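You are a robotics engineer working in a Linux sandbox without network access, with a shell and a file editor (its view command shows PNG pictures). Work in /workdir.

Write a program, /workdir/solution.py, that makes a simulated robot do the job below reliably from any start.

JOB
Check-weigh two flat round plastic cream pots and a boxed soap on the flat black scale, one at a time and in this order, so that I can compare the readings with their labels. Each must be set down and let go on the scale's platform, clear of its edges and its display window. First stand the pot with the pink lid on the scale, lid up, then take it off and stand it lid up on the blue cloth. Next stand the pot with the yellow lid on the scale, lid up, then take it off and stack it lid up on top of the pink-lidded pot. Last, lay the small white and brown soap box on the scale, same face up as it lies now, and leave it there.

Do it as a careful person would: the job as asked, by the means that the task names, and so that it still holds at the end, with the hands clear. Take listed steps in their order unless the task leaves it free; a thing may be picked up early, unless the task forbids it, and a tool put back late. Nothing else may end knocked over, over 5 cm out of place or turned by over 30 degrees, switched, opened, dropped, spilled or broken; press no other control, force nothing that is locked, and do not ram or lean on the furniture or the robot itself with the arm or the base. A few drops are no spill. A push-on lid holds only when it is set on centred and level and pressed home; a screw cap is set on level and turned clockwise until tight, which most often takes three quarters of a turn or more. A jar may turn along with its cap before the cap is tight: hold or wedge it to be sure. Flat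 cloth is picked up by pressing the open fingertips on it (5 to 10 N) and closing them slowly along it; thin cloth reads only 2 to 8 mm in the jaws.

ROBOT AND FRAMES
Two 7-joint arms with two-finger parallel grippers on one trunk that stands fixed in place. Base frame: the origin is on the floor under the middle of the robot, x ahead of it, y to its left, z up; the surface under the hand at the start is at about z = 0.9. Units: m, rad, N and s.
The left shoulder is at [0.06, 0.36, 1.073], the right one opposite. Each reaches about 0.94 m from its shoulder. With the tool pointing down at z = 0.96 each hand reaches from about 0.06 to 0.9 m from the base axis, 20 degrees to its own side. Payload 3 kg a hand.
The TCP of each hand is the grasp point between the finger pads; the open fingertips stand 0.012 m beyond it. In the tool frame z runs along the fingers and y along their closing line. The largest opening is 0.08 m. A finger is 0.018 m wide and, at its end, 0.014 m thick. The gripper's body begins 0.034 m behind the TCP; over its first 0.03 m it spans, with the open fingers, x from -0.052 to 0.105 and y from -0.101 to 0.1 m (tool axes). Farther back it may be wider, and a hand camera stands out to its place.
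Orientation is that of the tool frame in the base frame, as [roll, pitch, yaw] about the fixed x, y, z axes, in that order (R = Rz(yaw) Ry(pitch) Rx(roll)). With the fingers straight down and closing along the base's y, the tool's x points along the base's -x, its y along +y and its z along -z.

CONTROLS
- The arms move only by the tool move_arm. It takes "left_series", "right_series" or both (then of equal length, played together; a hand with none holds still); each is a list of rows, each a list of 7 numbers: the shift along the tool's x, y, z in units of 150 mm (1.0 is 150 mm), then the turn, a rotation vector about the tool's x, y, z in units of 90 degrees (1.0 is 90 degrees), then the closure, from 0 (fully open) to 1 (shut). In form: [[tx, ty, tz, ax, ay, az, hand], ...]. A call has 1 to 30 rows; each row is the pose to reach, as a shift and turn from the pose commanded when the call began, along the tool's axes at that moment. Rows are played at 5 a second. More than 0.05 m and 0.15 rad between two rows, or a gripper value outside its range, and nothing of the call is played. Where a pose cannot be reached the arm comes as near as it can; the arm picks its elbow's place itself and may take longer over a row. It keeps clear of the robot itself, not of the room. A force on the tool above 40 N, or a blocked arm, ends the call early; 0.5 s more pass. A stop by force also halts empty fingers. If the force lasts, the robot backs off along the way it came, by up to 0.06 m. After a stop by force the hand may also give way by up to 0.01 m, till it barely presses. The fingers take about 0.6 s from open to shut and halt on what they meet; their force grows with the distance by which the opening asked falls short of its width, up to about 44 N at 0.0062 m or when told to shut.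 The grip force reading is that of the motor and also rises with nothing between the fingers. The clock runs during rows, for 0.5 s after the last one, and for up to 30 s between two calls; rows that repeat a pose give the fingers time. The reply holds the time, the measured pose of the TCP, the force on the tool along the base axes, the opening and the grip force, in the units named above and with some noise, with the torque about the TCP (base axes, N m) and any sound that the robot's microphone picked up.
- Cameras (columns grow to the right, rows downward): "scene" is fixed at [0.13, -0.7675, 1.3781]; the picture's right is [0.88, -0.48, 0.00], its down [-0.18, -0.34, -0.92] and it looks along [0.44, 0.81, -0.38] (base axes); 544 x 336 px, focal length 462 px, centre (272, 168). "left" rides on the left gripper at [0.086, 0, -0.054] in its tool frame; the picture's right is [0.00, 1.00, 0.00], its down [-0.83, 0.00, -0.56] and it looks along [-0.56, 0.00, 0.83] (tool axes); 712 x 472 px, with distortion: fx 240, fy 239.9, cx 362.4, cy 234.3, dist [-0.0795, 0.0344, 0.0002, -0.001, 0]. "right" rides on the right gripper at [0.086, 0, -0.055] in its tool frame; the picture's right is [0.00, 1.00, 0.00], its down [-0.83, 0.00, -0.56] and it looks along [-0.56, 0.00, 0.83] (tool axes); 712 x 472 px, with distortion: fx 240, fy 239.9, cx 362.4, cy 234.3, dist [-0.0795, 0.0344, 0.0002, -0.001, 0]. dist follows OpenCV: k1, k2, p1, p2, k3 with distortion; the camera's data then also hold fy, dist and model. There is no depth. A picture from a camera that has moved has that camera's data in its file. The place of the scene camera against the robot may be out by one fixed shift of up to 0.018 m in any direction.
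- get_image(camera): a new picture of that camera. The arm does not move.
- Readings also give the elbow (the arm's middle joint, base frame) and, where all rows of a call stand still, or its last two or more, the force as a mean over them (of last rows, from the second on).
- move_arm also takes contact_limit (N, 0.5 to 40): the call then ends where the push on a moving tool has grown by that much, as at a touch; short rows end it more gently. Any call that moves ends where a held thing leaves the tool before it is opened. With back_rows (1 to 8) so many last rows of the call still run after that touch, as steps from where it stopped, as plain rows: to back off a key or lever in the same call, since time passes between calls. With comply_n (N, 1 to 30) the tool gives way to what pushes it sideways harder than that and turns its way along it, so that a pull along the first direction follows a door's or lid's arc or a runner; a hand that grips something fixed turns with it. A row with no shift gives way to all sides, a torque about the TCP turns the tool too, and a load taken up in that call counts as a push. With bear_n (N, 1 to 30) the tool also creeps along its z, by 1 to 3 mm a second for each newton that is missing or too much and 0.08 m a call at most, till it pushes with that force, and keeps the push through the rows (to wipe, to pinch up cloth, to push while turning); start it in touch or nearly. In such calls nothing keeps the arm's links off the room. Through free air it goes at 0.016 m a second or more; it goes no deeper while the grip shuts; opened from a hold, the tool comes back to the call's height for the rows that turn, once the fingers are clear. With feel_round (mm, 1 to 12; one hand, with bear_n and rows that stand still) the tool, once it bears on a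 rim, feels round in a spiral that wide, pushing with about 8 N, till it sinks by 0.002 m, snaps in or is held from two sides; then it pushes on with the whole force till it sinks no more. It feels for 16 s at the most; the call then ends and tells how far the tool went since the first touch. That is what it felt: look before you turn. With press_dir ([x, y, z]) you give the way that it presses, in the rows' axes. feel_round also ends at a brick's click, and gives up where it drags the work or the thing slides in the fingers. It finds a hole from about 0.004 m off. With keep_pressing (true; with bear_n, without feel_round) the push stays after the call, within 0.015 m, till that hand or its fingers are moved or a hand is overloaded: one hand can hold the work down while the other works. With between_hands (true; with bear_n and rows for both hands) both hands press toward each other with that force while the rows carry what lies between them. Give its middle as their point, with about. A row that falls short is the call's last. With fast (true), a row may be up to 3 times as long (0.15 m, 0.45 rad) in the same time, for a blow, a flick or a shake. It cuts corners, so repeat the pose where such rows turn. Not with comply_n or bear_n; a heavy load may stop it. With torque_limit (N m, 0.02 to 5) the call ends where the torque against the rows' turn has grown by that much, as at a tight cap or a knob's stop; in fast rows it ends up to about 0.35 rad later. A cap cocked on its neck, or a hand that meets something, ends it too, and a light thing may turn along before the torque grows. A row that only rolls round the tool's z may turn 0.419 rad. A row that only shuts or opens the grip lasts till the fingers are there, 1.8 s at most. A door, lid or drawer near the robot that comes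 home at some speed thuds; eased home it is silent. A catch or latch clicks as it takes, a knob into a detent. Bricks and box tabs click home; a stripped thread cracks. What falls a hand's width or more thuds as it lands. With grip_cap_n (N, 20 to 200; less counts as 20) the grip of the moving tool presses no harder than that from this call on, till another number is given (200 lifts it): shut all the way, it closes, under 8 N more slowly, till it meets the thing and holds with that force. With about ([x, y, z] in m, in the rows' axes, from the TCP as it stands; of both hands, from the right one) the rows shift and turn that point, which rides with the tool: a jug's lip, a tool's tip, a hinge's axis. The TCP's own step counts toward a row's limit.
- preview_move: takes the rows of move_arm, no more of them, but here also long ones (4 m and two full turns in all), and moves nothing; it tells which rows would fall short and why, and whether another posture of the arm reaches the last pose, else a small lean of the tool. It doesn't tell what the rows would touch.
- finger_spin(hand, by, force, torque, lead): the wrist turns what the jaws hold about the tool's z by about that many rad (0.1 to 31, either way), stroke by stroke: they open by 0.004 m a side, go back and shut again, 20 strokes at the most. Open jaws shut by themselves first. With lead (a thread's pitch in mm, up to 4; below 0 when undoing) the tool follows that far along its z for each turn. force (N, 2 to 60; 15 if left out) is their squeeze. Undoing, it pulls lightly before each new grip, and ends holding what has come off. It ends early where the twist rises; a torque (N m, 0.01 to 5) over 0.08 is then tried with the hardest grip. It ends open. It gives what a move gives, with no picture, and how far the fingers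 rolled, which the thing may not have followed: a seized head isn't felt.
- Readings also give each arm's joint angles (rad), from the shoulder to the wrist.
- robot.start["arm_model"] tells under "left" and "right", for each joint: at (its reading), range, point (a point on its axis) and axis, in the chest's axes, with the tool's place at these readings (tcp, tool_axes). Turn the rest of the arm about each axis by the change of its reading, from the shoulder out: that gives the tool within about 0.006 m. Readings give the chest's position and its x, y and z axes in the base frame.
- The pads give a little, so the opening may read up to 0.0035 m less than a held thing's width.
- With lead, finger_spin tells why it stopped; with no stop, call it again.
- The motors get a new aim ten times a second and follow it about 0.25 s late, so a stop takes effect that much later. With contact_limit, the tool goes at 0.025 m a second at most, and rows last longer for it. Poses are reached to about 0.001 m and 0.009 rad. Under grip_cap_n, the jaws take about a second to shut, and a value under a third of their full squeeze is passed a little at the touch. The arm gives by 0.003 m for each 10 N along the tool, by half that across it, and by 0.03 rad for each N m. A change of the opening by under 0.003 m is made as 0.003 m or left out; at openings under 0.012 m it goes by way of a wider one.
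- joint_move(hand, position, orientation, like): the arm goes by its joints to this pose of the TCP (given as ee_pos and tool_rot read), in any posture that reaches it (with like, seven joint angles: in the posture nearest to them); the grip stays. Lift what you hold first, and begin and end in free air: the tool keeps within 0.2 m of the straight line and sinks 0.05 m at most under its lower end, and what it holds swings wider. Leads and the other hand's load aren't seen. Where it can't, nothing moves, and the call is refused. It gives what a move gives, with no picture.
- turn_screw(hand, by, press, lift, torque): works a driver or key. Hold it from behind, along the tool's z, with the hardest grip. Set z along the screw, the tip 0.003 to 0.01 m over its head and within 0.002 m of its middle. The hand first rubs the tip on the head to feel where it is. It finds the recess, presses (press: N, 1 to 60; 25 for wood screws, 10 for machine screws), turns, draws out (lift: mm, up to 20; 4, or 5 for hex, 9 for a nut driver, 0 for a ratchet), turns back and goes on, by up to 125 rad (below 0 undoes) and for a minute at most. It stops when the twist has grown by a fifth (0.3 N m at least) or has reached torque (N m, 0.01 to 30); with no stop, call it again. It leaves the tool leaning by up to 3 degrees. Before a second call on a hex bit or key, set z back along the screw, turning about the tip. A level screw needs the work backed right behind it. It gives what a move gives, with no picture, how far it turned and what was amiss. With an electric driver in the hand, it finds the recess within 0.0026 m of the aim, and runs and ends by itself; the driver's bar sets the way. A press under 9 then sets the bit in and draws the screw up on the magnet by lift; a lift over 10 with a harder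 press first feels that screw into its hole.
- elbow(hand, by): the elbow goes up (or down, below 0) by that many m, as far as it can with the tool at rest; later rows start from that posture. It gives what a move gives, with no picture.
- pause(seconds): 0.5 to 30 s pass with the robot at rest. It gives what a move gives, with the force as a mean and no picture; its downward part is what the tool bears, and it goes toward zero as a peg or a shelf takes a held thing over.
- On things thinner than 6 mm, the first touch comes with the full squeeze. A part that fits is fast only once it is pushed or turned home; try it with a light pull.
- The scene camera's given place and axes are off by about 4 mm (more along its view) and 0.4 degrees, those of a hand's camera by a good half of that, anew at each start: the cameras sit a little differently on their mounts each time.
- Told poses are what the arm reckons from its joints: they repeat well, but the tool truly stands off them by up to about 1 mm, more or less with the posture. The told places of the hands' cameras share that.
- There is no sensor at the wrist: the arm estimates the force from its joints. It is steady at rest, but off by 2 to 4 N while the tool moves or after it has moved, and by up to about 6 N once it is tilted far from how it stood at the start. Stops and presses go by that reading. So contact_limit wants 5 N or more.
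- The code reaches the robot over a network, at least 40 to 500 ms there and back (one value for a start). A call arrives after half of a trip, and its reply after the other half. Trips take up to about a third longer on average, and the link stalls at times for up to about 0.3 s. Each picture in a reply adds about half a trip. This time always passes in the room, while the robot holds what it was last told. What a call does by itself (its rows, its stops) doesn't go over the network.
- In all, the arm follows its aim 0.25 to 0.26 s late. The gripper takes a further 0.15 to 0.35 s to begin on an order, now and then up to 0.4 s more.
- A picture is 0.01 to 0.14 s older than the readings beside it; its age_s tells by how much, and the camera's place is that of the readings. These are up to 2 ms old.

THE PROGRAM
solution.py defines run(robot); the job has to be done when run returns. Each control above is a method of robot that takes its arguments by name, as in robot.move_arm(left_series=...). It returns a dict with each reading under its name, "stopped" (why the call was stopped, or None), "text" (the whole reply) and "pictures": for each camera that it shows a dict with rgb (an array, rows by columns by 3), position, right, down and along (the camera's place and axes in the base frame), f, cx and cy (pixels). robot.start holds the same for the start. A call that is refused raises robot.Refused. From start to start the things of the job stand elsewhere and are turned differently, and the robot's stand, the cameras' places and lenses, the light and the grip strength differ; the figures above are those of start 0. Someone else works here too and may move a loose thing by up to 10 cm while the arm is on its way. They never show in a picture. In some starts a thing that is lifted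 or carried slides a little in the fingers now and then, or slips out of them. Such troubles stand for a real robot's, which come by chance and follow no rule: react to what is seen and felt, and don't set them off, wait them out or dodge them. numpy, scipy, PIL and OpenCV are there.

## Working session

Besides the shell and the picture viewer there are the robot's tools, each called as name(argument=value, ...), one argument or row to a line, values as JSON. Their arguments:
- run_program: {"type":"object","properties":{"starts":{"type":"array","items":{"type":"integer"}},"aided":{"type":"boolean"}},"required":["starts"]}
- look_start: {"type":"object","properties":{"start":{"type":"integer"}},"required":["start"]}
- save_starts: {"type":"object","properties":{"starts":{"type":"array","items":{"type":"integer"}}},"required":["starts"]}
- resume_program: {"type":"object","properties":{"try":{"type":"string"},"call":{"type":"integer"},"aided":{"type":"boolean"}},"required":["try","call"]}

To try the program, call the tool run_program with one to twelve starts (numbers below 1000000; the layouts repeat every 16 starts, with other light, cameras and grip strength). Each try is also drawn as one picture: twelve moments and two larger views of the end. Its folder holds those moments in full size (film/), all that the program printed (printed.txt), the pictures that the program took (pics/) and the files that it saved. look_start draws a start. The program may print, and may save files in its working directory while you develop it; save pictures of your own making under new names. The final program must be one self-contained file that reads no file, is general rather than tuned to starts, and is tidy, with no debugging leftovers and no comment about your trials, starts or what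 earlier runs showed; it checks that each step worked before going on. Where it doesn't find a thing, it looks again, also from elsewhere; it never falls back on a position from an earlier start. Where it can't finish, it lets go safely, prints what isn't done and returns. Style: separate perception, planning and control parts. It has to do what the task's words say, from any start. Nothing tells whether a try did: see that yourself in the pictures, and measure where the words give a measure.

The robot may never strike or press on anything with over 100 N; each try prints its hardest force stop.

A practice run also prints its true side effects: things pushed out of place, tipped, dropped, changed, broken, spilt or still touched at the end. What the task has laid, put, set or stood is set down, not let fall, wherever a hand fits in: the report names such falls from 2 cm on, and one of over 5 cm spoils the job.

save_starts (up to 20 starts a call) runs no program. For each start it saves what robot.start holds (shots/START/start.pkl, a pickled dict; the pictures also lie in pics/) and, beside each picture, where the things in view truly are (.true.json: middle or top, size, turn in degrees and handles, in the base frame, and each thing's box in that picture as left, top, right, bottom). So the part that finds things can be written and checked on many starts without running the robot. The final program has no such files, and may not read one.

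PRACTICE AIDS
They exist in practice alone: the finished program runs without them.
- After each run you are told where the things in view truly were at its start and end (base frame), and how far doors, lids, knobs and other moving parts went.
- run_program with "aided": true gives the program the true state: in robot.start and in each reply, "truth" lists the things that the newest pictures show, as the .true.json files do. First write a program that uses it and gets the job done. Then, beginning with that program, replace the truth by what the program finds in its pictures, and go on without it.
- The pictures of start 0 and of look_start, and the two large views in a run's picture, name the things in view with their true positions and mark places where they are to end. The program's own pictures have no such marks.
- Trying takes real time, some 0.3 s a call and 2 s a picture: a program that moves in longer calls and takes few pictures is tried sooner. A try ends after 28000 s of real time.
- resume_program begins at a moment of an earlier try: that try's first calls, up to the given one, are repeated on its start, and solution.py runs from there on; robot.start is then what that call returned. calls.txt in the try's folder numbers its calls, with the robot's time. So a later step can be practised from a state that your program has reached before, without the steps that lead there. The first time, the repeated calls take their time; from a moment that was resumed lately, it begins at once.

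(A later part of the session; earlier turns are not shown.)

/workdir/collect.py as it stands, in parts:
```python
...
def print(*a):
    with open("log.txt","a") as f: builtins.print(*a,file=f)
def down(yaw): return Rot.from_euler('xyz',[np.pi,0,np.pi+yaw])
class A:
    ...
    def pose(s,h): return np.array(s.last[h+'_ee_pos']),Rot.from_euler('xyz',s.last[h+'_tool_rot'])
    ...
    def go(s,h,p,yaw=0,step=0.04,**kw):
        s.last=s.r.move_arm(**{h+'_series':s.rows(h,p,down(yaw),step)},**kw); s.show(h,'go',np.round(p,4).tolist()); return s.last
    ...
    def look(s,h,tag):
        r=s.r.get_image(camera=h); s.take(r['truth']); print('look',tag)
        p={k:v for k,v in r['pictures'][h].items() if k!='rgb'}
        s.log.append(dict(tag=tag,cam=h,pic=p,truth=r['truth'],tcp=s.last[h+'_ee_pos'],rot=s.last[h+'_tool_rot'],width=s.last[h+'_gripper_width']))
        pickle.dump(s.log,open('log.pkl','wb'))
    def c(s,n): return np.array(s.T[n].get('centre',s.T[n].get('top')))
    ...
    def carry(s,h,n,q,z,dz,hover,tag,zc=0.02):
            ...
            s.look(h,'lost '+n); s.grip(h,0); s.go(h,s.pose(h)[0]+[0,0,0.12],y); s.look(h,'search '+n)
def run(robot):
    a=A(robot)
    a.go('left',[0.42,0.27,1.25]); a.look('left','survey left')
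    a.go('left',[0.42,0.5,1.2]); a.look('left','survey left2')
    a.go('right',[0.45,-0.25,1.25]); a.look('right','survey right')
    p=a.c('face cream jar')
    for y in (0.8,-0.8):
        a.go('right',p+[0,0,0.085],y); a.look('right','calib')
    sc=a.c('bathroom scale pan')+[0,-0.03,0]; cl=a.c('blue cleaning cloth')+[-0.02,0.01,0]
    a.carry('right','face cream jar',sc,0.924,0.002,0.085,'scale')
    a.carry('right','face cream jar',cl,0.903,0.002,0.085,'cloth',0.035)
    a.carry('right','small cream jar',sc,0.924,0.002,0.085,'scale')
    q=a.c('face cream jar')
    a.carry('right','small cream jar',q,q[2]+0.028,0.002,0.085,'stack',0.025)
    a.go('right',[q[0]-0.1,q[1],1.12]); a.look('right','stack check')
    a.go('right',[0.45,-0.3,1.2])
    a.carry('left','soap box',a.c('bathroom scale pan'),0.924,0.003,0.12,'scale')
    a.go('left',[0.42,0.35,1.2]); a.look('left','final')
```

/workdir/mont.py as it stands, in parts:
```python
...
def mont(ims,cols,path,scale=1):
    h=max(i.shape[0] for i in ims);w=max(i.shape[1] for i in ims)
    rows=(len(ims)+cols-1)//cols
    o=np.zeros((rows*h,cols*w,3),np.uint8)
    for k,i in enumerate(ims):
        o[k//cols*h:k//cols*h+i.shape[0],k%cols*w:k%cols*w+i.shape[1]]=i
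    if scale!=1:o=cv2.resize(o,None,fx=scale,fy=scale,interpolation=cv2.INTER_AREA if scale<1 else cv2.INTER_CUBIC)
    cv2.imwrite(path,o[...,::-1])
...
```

```bash
cd /workdir; cat > data.py <<'E'
import pickle,glob,cv2,numpy as np,os
def load(run):
    log=pickle.load(open(run+'/log.pkl','rb'))
    fs=[f for f in sorted(glob.glob(run+'/pics/*.png')) if '/000_' not in f]
    assert len(fs)==len(log),(run,len(fs),len(log))
    for e,f in zip(log,fs):
        e['file']=f; e['run']=run
        e['T']={}
        for t in e['truth']:
            if t['name']=='lid': continue
            e['T'][t['name']]=t
    return log
def pic(e):
    p=dict(e['pic']); p['rgb']=cv2.imread(e['file'])[...,::-1].copy(); return p
def runs(): return sorted(glob.glob('runs/00[34]_*'),key=lambda r:int(r.split('start')[1]))
E
python3 - <<'E'
from data import *
for r in runs():
    L=load(r); out=[]
    for e in L:
        if e['tag'].startswith(('lifted','above')):
            n=[k for k in ('face cream jar','small cream jar','soap box') if k in e['tag']][0]
            if n in e['T']:
                d=(np.array(e['T'][n]['centre'])-e['tcp'])*1000
                out.append('%s/%d'%(','.join('%d'%round(v) for v in d),e['T'][n]['tilt']))
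    print(r[-7:],' '.join(out))
print([e['tag'] for e in L])
E
grep -h -c . runs/004*/log.txt | head -2; grep -h "stopped" runs/004*/log.txt | cut -d']' -f5- | cut -c14-100 | sed 's/row [0-9]*//' | sort | uniq -c
```

```text
_start1 0,-1,-1/0 0,0,-1/1 0,0,-3/0 -1,-1,-3/0 1,-1,-2/0 1,0,-2/1 0,-1,-4/0 0,-1,-3/0 0,0,-2/0 0,0,-3/0
_start2 1,0,-3/1 0,0,-2/0 0,0,-2/0 0,-1,-3/0 0,0,-2/0 0,0,-2/0 0,-1,-2/0 -1,-1,-2/0 0,1,-4/0 1,0,-4/0
_start3 0,1,-2/0 -1,2,-2/0 0,1,-3/1 -1,0,-5/1 0,1,-3/0 0,0,-2/0 1,1,-3/0 1,0,-4/0 -1,0,-4/0 0,0,-3/0
_start4 0,0,-2/1 0,0,-2/0 1,0,-2/1 0,-1,-2/1 -1,0,-3/1 -1,1,-2/0 0,1,-3/0 0,-1,-2/0 -1,0,-2/0 0,0,-3/0
_start5 -1,0,-13/0 -1,0,-14/0 -1,0,-3/1 -1,-2,-2/0 0,-1,-2/0 0,0,-2/0 0,0,-2/0 -1,-1,-2/0 0,0,-2/1 0,0,-3/0
_start6 0,0,-2/1 0,0,-1/0 0,0,-3/1 0,-1,-1/0 0,0,-2/1 0,1,-1/1 0,0,-2/0 0,0,-3/1 0,0,-2/1 0,0,-3/0
_start7 0,0,-2/1 0,0,-2/0 -1,0,-2/0 -1,0,-2/0 1,0,-2/0 1,1,-2/0 0,0,-3/1 0,0,-3/0 0,1,-2/0 0,0,-2/0
_start8 -1,0,-2/0 0,1,-3/0 -1,0,-2/0 -1,1,-3/0 0,1,-1/1 0,0,-2/0 0,0,-1/0 1,0,-1/0 -1,0,-2/1 -1,-1,-3/1
_start9 -1,0,-3/0 0,0,-2/0 0,0,-1/0 0,1,-1/1 0,0,-3/1 0,0,-3/0 0,-1,-3/0 1,0,-2/0 0,-1,-3/0 0,-1,-3/0
start10 0,0,-4/0 0,0,-3/1 0,0,-3/1 -1,0,-3/1 1,0,-3/0 1,-1,-3/0 0,0,-2/1 0,0,-2/0 0,-1,-4/0 0,0,-4/0
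start11 0,1,-1/0 0,1,-2/1 0,0,-1/0 0,0,-2/1 0,0,-2/0 0,0,-2/0 1,0,-2/0 0,0,-3/0 0,0,-2/0 -1,-1,-3/0
start12 0,0,-2/1 0,1,-3/0 1,1,-3/0 1,1,-3/1 -1,1,-13/0 -1,0,-13/0 -1,1,-3/1 0,0,-3/0 0,1,-3/0 1,1,-3/1
start14 0,0,-3/0 0,0,-2/0 0,0,-1/0 0,0,-2/0 0,0,-4/1 0,1,-3/1 -1,0,-2/0 -1,1,-3/0 0,1,-3/0 -1,1,-4/0
['survey left', 'survey left2', 'survey right', 'calib', 'calib', 'hover face cream jar', 'low face cream jar', 'lifted face cream jar', 'above scale face cream jar', 'placed scale face cream jar', 'hover face cream jar', 'low face cream jar', 'lifted face cream jar', 'above cloth face cream jar', 'placed cloth face cream jar', 'hover small cream jar', 'low small cream jar', 'lifted small cream jar', 'above scale small cream jar', 'placed scale small cream jar', 'hover small cream jar', 'low small cream jar', 'lifted small cream jar', 'above stack small cream jar', 'placed stack small cream jar', 'stack check', 'hover soap box', 'low soap box', 'lifted soap box', 'above scale soap box', 'placed scale soap box', 'final']
105
105
     10 stopped in  (left hand): the force on the tool changed by as much as was asked; th
     38 stopped in  (right hand): the force on the tool changed by as much as was asked; t
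      2 topped in  (right hand): the force on the tool changed by as much as was asked; th
```

```bash
cd /workdir; sed -n 12,24p runs/004_start5/log.txt | cut -c1-175; grep -c "\['" runs/004*/log.txt | tr '\n' ' '; grep -h "\['" runs/004*/log.txt | sed "s/.*\['//" | sort | uniq -c
cat > geo.py <<'E'
import numpy as np, cv2
class View:
    def __init__(s,p,shift=(0,0,0)):
        s.rgb=p['rgb']; s.o=np.array(p['position'],float)+shift
        s.R=np.array([p['right'],p['down'],p['along']],float)
        s.f=np.array([p['f'],p.get('fy',p['f'])]); s.c=np.array([p['cx'],p['cy']]); s.d=np.array(p.get('dist',[0]*5),float)
    def project(s,P):
        q=(np.asarray(P,float)-s.o)@s.R.T; z=np.maximum(q[...,2],1e-6); x=q[...,0]/z;y=q[...,1]/z
        k1,k2,p1,p2,k3=s.d[:5]; r=x*x+y*y; g=1+r*(k1+r*(k2+r*k3))
        return np.stack([x*g+2*p1*x*y+p2*(r+2*x*x),y*g+p1*(r+2*y*y)+2*p2*x*y],-1)*s.f+s.c
    def top(s,c,z,half,res,yaw=0):
        u,v=np.meshgrid(np.arange(-half[0],half[0],res)+res/2,-(np.arange(-half[1],half[1],res)+res/2))
        P=np.stack([c[0]+u*np.cos(yaw)-v*np.sin(yaw),c[1]+u*np.sin(yaw)+v*np.cos(yaw),np.full(u.shape,z)],-1)
        m=s.project(P).astype(np.float32)
        return cv2.remap(s.rgb,m[...,0],m[...,1],cv2.INTER_LINEAR)
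E
python3 - <<'E'
from data import *; from geo import *; from mont import mont
ims=[]
for r in runs():
    L=load(r)
    for tag in ('survey left','survey left2','hover soap box','placed scale soap box'):
        e=[x for x in L if x['tag']==tag][0]
        t=e['T'].get('soap box') or [x for x in L if x['tag']=='hover soap box'][0]['T']['soap box']
        ims.append(View(pic(e)).top(t['centre'],t['foot_top_z'][1],(0.08,0.06),0.0008,np.radians(t['yaw'])))
mont(ims,8,'/tmp/a.png')
E
```

```text
look hover face cream jar
go [0.44, -0.2, 0.97] | 16.4 [0.44, -0.2, 0.9694] [3.141, -0.005, -3.14] [-0.4, -0.2, -1.8] 0.08 0.1 None []
look low face cream jar
go [0.44, -0.2, 0.927] | 19.1 [0.4406, -0.2, 0.9274] [-3.14, 0.003, 3.135] [-0.3, -0.7, -0.1] 0.08 0.0 None []
grip 1 | 22.2 [0.4406, -0.2001, 0.9275] [-3.14, 0.003, 3.135] [0.0, -0.6, -0.2] 0.0628 17.3 None []
go [0.4406, -0.2001, 0.9715] | 23.5 [0.44, -0.2001, 0.9713] [-3.138, 0.002, -3.14] [-1.0, -0.4, -0.5] 0.0633 18.8 None []
   TRUTH face cream jar [0.439, -0.2, 0.958] -89.0 0
look lifted face cream jar
go [0.475, 0.075, 0.9715] | 26.4 [0.4751, 0.0754, 0.9725] [3.14, 0.002, -3.14] [-0.2, -1.2, -2.8] 0.0633 19.2 None []
   TRUTH face cream jar [0.474, 0.075, 0.959] -90.0 0
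look above scale face cream jar
go [0.475, 0.075, 0.9635] | 27.5 [0.4745, 0.0742, 0.9624] [3.14, 0.002, -3.14] [0.0, -0.7, -2.2] 0.0633 18.6 None []
go [0.475, 0.075, 0.9435] | 28.7 [0.4749, 0.075, 0.9616] [3.14, 0.002, -3.14] [-0.2, 0.2, -1.7] 0.0633 19.2 stopped in row 3 (right hand): the force on the tool changed by as 
runs/004_start10/log.txt:0 runs/004_start11/log.txt:0 runs/004_start12/log.txt:0 runs/004_start2/log.txt:0 runs/004_start4/log.txt:0 runs/004_start5/log.txt:0 runs/004_start6/log.txt:0 runs/004_start7/log.txt:0 runs/004_start8/log.txt:0 runs/004_start9/log.txt:0 
```

View /tmp/a.png

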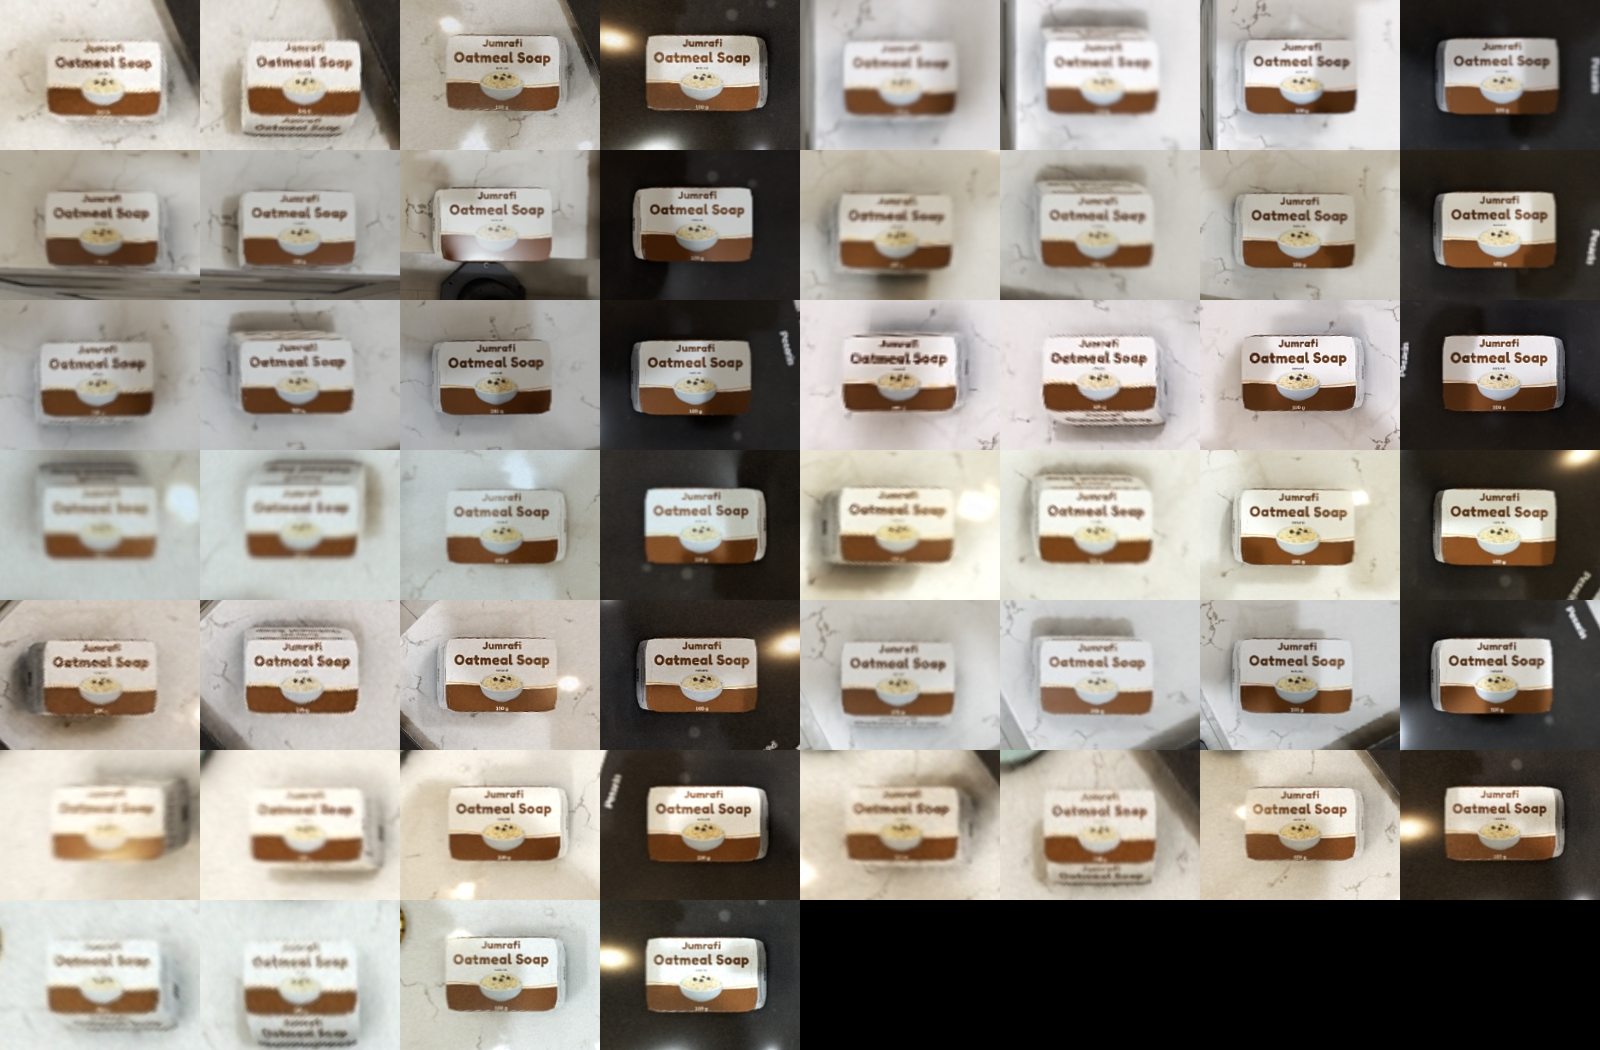

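```bash
cd /workdir; python3 - <<'E'
from data import *; from geo import *; from mont import mont
ims=[]
for r in runs():
    L=load(r)
    for tag,n in (('survey right','face cream jar'),('calib','face cream jar'),('hover face cream jar','face cream jar'),('low face cream jar','face cream jar'),('placed scale face cream jar','face cream jar'),('placed cloth face cream jar','face cream jar'),('above stack small cream jar','face cream jar'),('survey right','small cream jar'),('hover small cream jar','small cream jar'),('placed scale small cream jar','small cream jar'),('lifted small cream jar','small cream jar'),('placed stack small cream jar','small cream jar'),('stack check','small cream jar')):
        e=[x for x in L if x['tag']==tag][0]
        t=e['T'].get(n)
        if t is None: ims.append(np.zeros((10,10,3),np.uint8)); continue
        ims.append(View(pic(e)).top(t['centre'],t['centre'][2]+0.028,(0.055,0.055),0.0009))
mont(ims[:13*9],13,'/tmp/a.png')
E
```

```text
(no output)
```

View /tmp/a.png

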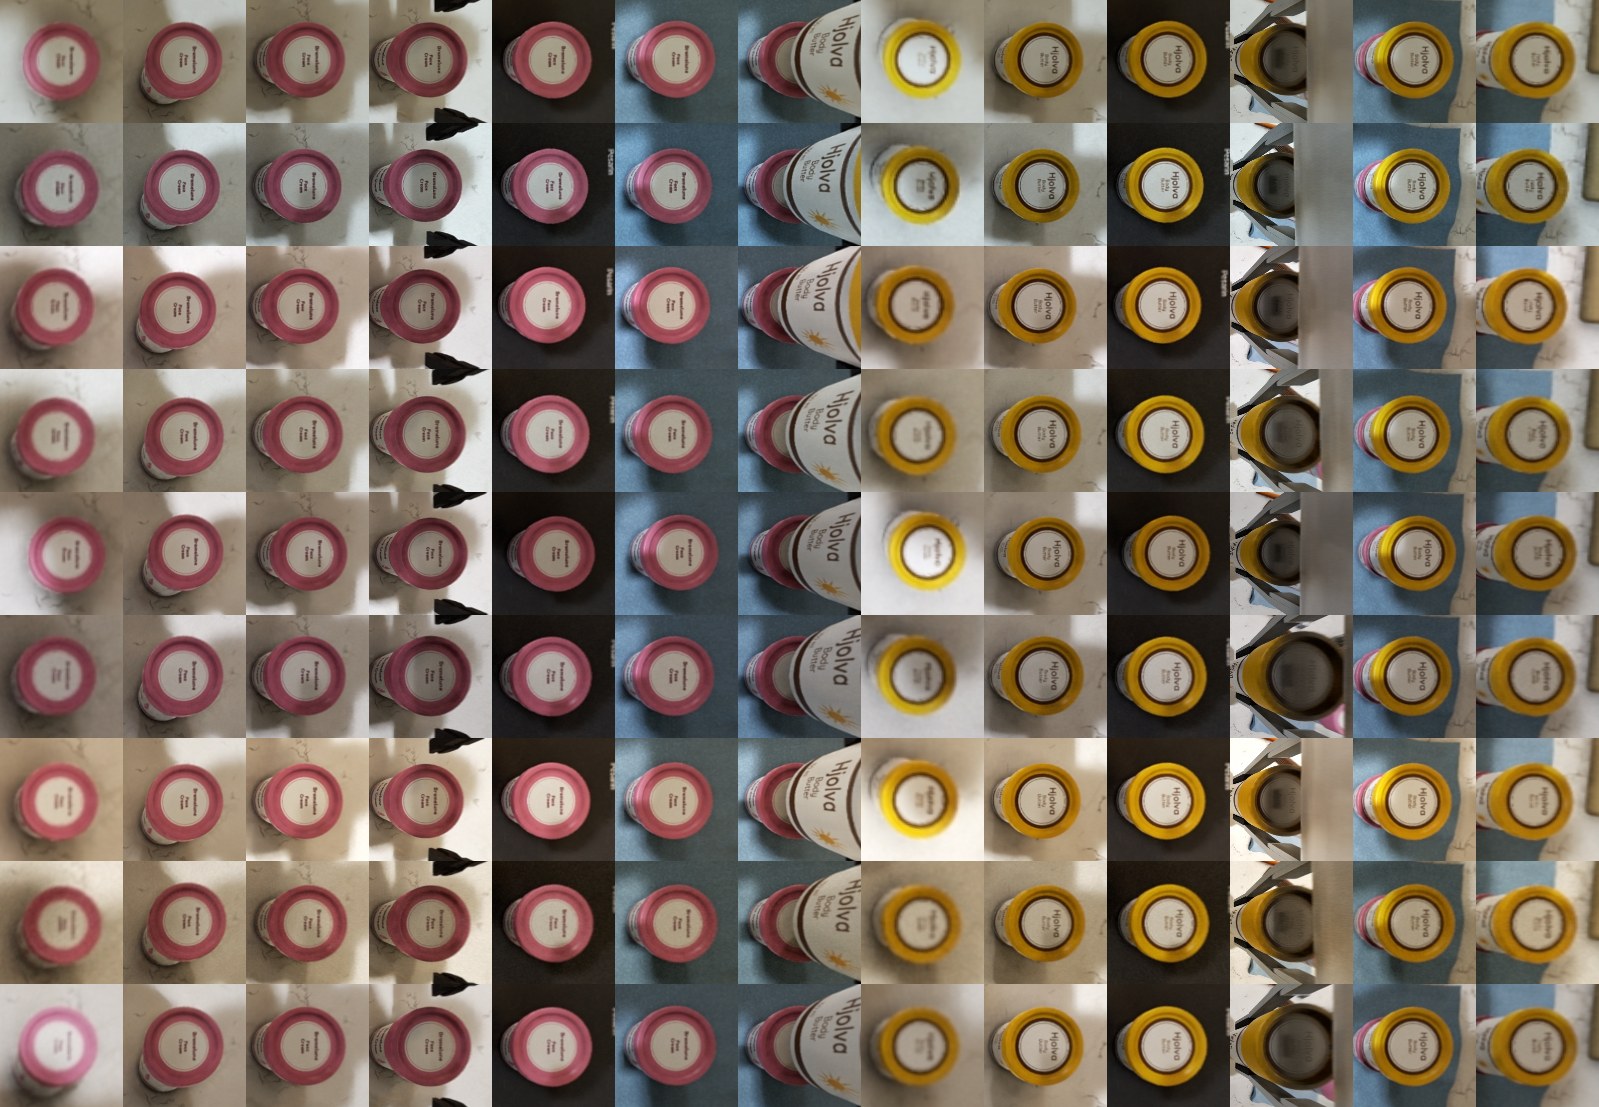

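```bash
cd /workdir; python3 - <<'E'
from data import *; from geo import *; from mont import mont
S={k:[] for k in ('pink','yellow','plabel','cloth','counter')}
ims=[]
for r in runs():
    L=load(r)
    for e in L:
        if e['tag'].startswith(('lifted','above')): continue
        v=View(pic(e)); lg=np.log(v.rgb+12.)
        def samp(P):
            q=v.project(P); ok=(q[:,0]>2)&(q[:,0]<709)&(q[:,1]>2)&(q[:,1]<295)
            if ok.mean()<0.9: return None
            q=np.round(q[ok]).astype(int); x=lg[q[:,1],q[:,0]]; return np.c_[x[:,0]-x[:,1],x[:,1]-x[:,2]]
        th=np.linspace(0,6.28,40)
        for n,k in (('face cream jar','pink'),('small cream jar','yellow')):
            if n in e['T'] and not (k=='pink' and 'stack' in e['tag']) and 'soap' not in e['tag'] and e['tag']!='final':
                c=np.array(e['T'][n]['centre'])+[0,0,0.028]
                x=samp(c+0.029*np.c_[np.cos(th),np.sin(th),0*th])
                if x is not None: S[k].append(np.median(x,0))
                x=samp(c+0.017*np.c_[np.cos(th),np.sin(th),0*th])
                if x is not None: S['plabel'].append(np.median(x,0))
        if e['tag'] in('survey left','placed scale soap box') and len(ims)<8:
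            t=e['T']['bathroom scale']; ims.append(v.top(t['centre'],0.924,(0.2,0.2),0.0016))
    for tag in('survey right','placed cloth face cream jar'):
        e=[x for x in L if x['tag']==tag][0]
        if 8<=len(ims)<18: ims.append(View(pic(e)).top([x['T']['blue cleaning cloth'] for x in L if 'blue cleaning cloth' in x['T']][0]['centre'],0.903,(0.2,0.2),0.0016))
for k,x in S.items():
    if not x: continue
    x=np.array(x); a,b=x.T
    for nm,f in(('a',a),('b',b),('pink',a-0.7*b),('yel',b-a)): print(k,nm,np.percentile(f,[0,2,50,98,100]).round(2))
mont(ims,6,'/tmp/a.png')
E
```

```text
pink a [0.28 0.3  0.64 0.72 0.74]
pink b [-0.22 -0.19 -0.09 -0.03 -0.02]
pink pink [0.33 0.39 0.7  0.79 0.81]
pink yel [-0.86 -0.84 -0.73 -0.41 -0.36]
yellow a [0.11 0.14 0.33 0.38 0.38]
yellow b [0.36 1.12 1.75 2.08 2.13]
yellow pink [-1.17 -1.16 -0.89 -0.49 -0.06]
yellow yel [0.17 0.85 1.43 1.78 1.81]
plabel a [-0.05 -0.02  0.06  0.12  0.15]
plabel b [-0.02 -0.01  0.09  0.16  0.18]
plabel pink [-0.05 -0.05 -0.    0.05  0.08]
plabel yel [-0.06 -0.04  0.03  0.09  0.09]
```

View /tmp/a.png

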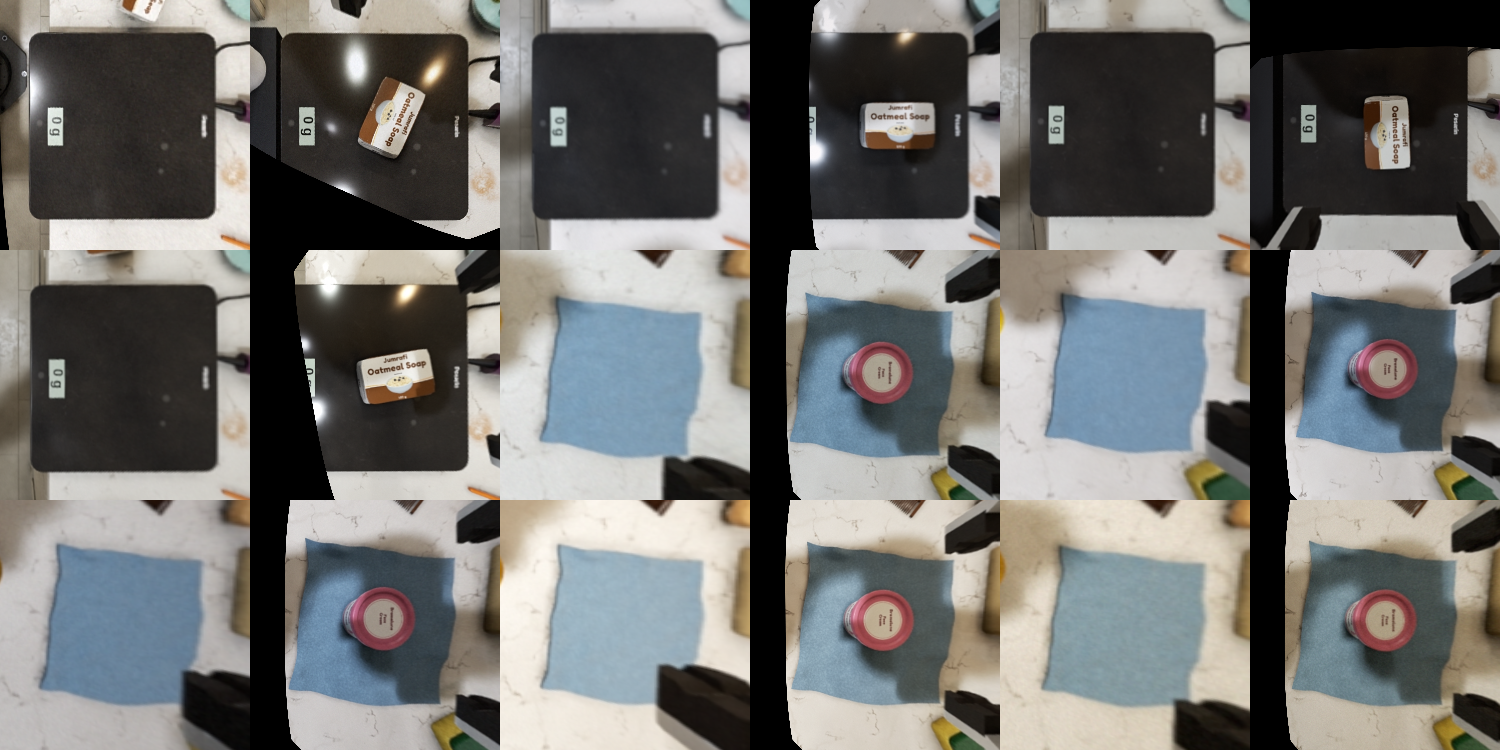

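```bash
cd /workdir; python3 - <<'E'
from data import *; from geo import *; from mont import mont
ims=[]
for r in runs()[:10]:
    L=load(r); c=L[0]['T']['bathroom scale']['centre']
    for e in L:
        if e['tag'] in ('survey left','placed scale face cream jar','lifted face cream jar','placed scale small cream jar','above scale soap box','placed scale soap box','final'):
            ims.append(View(pic(e)).top([c[0]-0.108,c[1]],0.924,(0.05,0.025),0.0007,-np.pi/2))
mont(ims,8,'/tmp/a.png')
E
```

```text
(no output)
```

View /tmp/a.png

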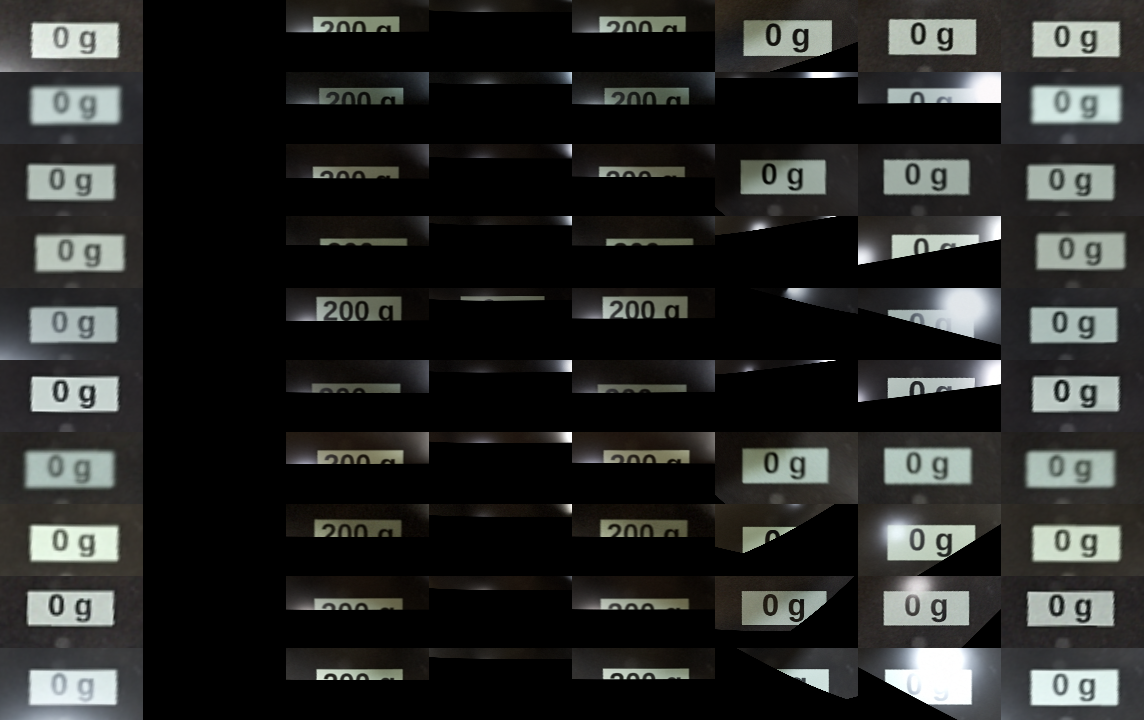

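```bash
cd /workdir; python3 - <<'E'
s=open('collect.py').read()
s=s[:s.index('def run(robot)')]+'''
def run(robot):
    a=A(robot)
    a.go('left',[0.42,0.27,1.25]); a.look('left','survey left')
    for y in (1.5,2.6,-2.6):
        p0,R0=a.pose('left'); w=(R0.inv()*down(y)).as_rotvec()/(np.pi/2)
        r=robot.preview_move(left_series=[[0,0,1.5,*w,0]]); print(r)
    print(robot.preview_move(left_series=[[-4,0,1.5,0,0,0,0]]))
    sc=a.c('bathroom scale pan')
    a.carry('left','soap box',sc+[0,0.05,0],0.924,0.003,0.12,'scale')
    a.go('left',[0.40,0.45,1.25]); robot.pause(seconds=15); a.look('left','disp')
    a.go('right',[0.45,-0.25,1.25]); a.look('right','survey right')
    a.carry('right','face cream jar',sc+[0,-0.08,0],0.924,0.002,0.085,'scale')
    a.go('right',[0.45,-0.25,1.2]); a.look('left','disp')
    a.carry('right','small cream jar',sc+[0.08,-0.06,0],0.924,0.002,0.085,'scale',0.08)
    a.go('right',[0.45,-0.25,1.2]); a.look('left','disp')
'''
open('solution.py','w').write(s)
E
```

```text
(no output)
```

run_program(
  starts=[13],
  aided=true,
)

```text
start 13: the program ran to its end; ended at 90 s after 60 calls; force stops 0; side effects: none; picture: runs/005_start13/film.png
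truly, at the start (base frame, m): face cream jar middle [0.49, -0.15, 0.925], turned -90.0 degrees; bathroom scale pan top [0.525, 0.155, 0.924], turned -90.0 degrees; blue cleaning cloth middle [0.785, -0.39, 0.903], its own corners [[0.677, -0.259, 0.909], [0.652, -0.49, 0.903], [0.887, -0.512, 0.905], [0.91, -0.285, 0.904]], 100% lying open; small cream jar middle [0.53, -0.29, 0.925], turned -90.0 degrees; soap box middle [0.471, 0.443, 0.917], turned 101.0 degrees; lid middle [0.49, -0.15, 0.948], turned -90.0 degrees; lid middle [0.53, -0.29, 0.948], turned -90.0 degrees; dryer switch middle [0.783, 0.16, 0.957], slid to -0.0 (shut 0.0, open 0.012); bathroom scale middle [0.507, 0.155, 0.912], turned -90.0 degrees; hair dryer middle [0.776, 0.114, 0.931], turned -90.0 degrees; sapphire ring middle [0.738, 0.363, 0.906], turned -50.0 degrees; ring dish middle [0.73, 0.38, 0.909], turned -90.0 degrees; comb middle [0.79, -0.145, 0.902], turned -38.0 degrees; gold band ring middle [0.725, 0.394, 0.906], turned -50.0 degrees; orange toothbrush middle [0.766, -0.077, 0.904], turned 65.0 degrees; dryer cord middle [0.944, 0.189, 0.929]
truly, at the end (base frame, m): face cream jar middle [0.525, 0.075, 0.949], turned -90.0 degrees; bathroom scale pan top [0.525, 0.155, 0.924], turned -90.0 degrees; blue cleaning cloth middle [0.785, -0.39, 0.903], its own corners [[0.677, -0.259, 0.909], [0.652, -0.49, 0.903], [0.887, -0.512, 0.905], [0.91, -0.285, 0.904]], 100% lying open; small cream jar middle [0.604, 0.094, 0.949], turned -90.0 degrees; soap box middle [0.525, 0.205, 0.941], turned 101.0 degrees; lid middle [0.525, 0.075, 0.972], turned -90.0 degrees; lid middle [0.604, 0.094, 0.972], turned -90.0 degrees
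truly, parts that move: dryer switch slides from 0 (shut) to 12 (open) mm: -0 at the start, -0 to -0 on the way, -0 at the end; top dressing drawer slides from 0 (shut) to 420 (open) mm: 0 at the start, 0 to 0 on the way, 0 at the end; cleaner lid turns from 0 (shut) to 100 (open) degrees: -0 at the start, -0 to -0 on the way, -0 at the end; second dressing drawer slides from 0 (shut) to 420 (open) mm: 0 at the start, 0 to 0 on the way, 0 at the end
```

```bash
cd /workdir; grep "^{" runs/005_start13/log.txt | cut -c1-700; python3 - <<'E'
from data import *; from geo import *; from mont import mont
L=load('runs/005_start13'); c=L[0]['T']['bathroom scale']['centre']
mont([View(pic(e)).top(c,0.924,(0.16,0.16),0.001,-np.pi/2) for e in L if e['tag']=='disp'],3,'/tmp/a.png')
E
```

```text
{'stopped': None, 'text': 'every row is in reach', 'every row is in reach': '', 'truth': [{'name': 'face cream jar', 'centre': [0.49, -0.15, 0.925], 'size': [0.064, 0.064, 0.049], 'yaw': -90.0, 'tilt': 0, 'foot_top_z': [0.9, 0.949]}, {'name': 'bathroom scale pan', 'top': [0.525, 0.155, 0.924], 'size': [0.276, 0.22], 'yaw': -90.0}, {'name': 'blue cleaning cloth', 'centre': [0.785, -0.39, 0.903], 'corners': [[0.91, -0.285, 0.904], [0.677, -0.259, 0.909], [0.652, -0.49, 0.903], [0.887, -0.512, 0.905]], 'top_z': 0.909, 'own_corners': [[0.677, -0.259, 0.909], [0.652, -0.49, 0.903], [0.887, -0.512, 0.905], [0.91, -0.285, 0.904]], 'lies_open': 1.0}, {'name': 'small cream jar', 'centre': [0.53, -0.2
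{'stopped': None, 'text': 'every row is in reach', 'every row is in reach': '', 'truth': [{'name': 'face cream jar', 'centre': [0.49, -0.15, 0.925], 'size': [0.064, 0.064, 0.049], 'yaw': -90.0, 'tilt': 0, 'foot_top_z': [0.9, 0.949]}, {'name': 'bathroom scale pan', 'top': [0.525, 0.155, 0.924], 'size': [0.276, 0.22], 'yaw': -90.0}, {'name': 'blue cleaning cloth', 'centre': [0.785, -0.39, 0.903], 'corners': [[0.91, -0.285, 0.904], [0.677, -0.259, 0.909], [0.652, -0.49, 0.903], [0.887, -0.512, 0.905]], 'top_z': 0.909, 'own_corners': [[0.677, -0.259, 0.909], [0.652, -0.49, 0.903], [0.887, -0.512, 0.905], [0.91, -0.285, 0.904]], 'lies_open': 1.0}, {'name': 'small cream jar', 'centre': [0.53, -0.2
{'stopped': None, 'text': 'every row is in reach', 'every row is in reach': '', 'truth': [{'name': 'face cream jar', 'centre': [0.49, -0.15, 0.925], 'size': [0.064, 0.064, 0.049], 'yaw': -90.0, 'tilt': 0, 'foot_top_z': [0.9, 0.949]}, {'name': 'bathroom scale pan', 'top': [0.525, 0.155, 0.924], 'size': [0.276, 0.22], 'yaw': -90.0}, {'name': 'blue cleaning cloth', 'centre': [0.785, -0.39, 0.903], 'corners': [[0.91, -0.285, 0.904], [0.677, -0.259, 0.909], [0.652, -0.49, 0.903], [0.887, -0.512, 0.905]], 'top_z': 0.909, 'own_corners': [[0.677, -0.259, 0.909], [0.652, -0.49, 0.903], [0.887, -0.512, 0.905], [0.91, -0.285, 0.904]], 'lies_open': 1.0}, {'name': 'small cream jar', 'centre': [0.53, -0.2
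{'stopped': None, 'text': 'left hand would fall short: row 1 (row 1: the arm is stretched; short by 0.21 m and 0.0 rad; no clear posture reaches the last pose from here)', 'left hand would fall short': 'row 1 (row 1: the arm is stretched; short by 0.21 m and 0.0 rad; no clear posture reaches the last pose from here)', 'truth': [{'name': 'face cream jar', 'centre': [0.49, -0.15, 0.925], 'size': [0.064, 0.064, 0.049], 'yaw': -90.0, 'tilt': 0, 'foot_top_z': [0.9, 0.949]}, {'name': 'bathroom scale pan', 'top': [0.525, 0.155, 0.924], 'size': [0.276, 0.22], 'yaw': -90.0}, {'name': 'blue cleaning cloth', 'centre': [0.785, -0.39, 0.903], 'corners': [[0.91, -0.285, 0.904], [0.677, -0.259, 0.909], [0.
```

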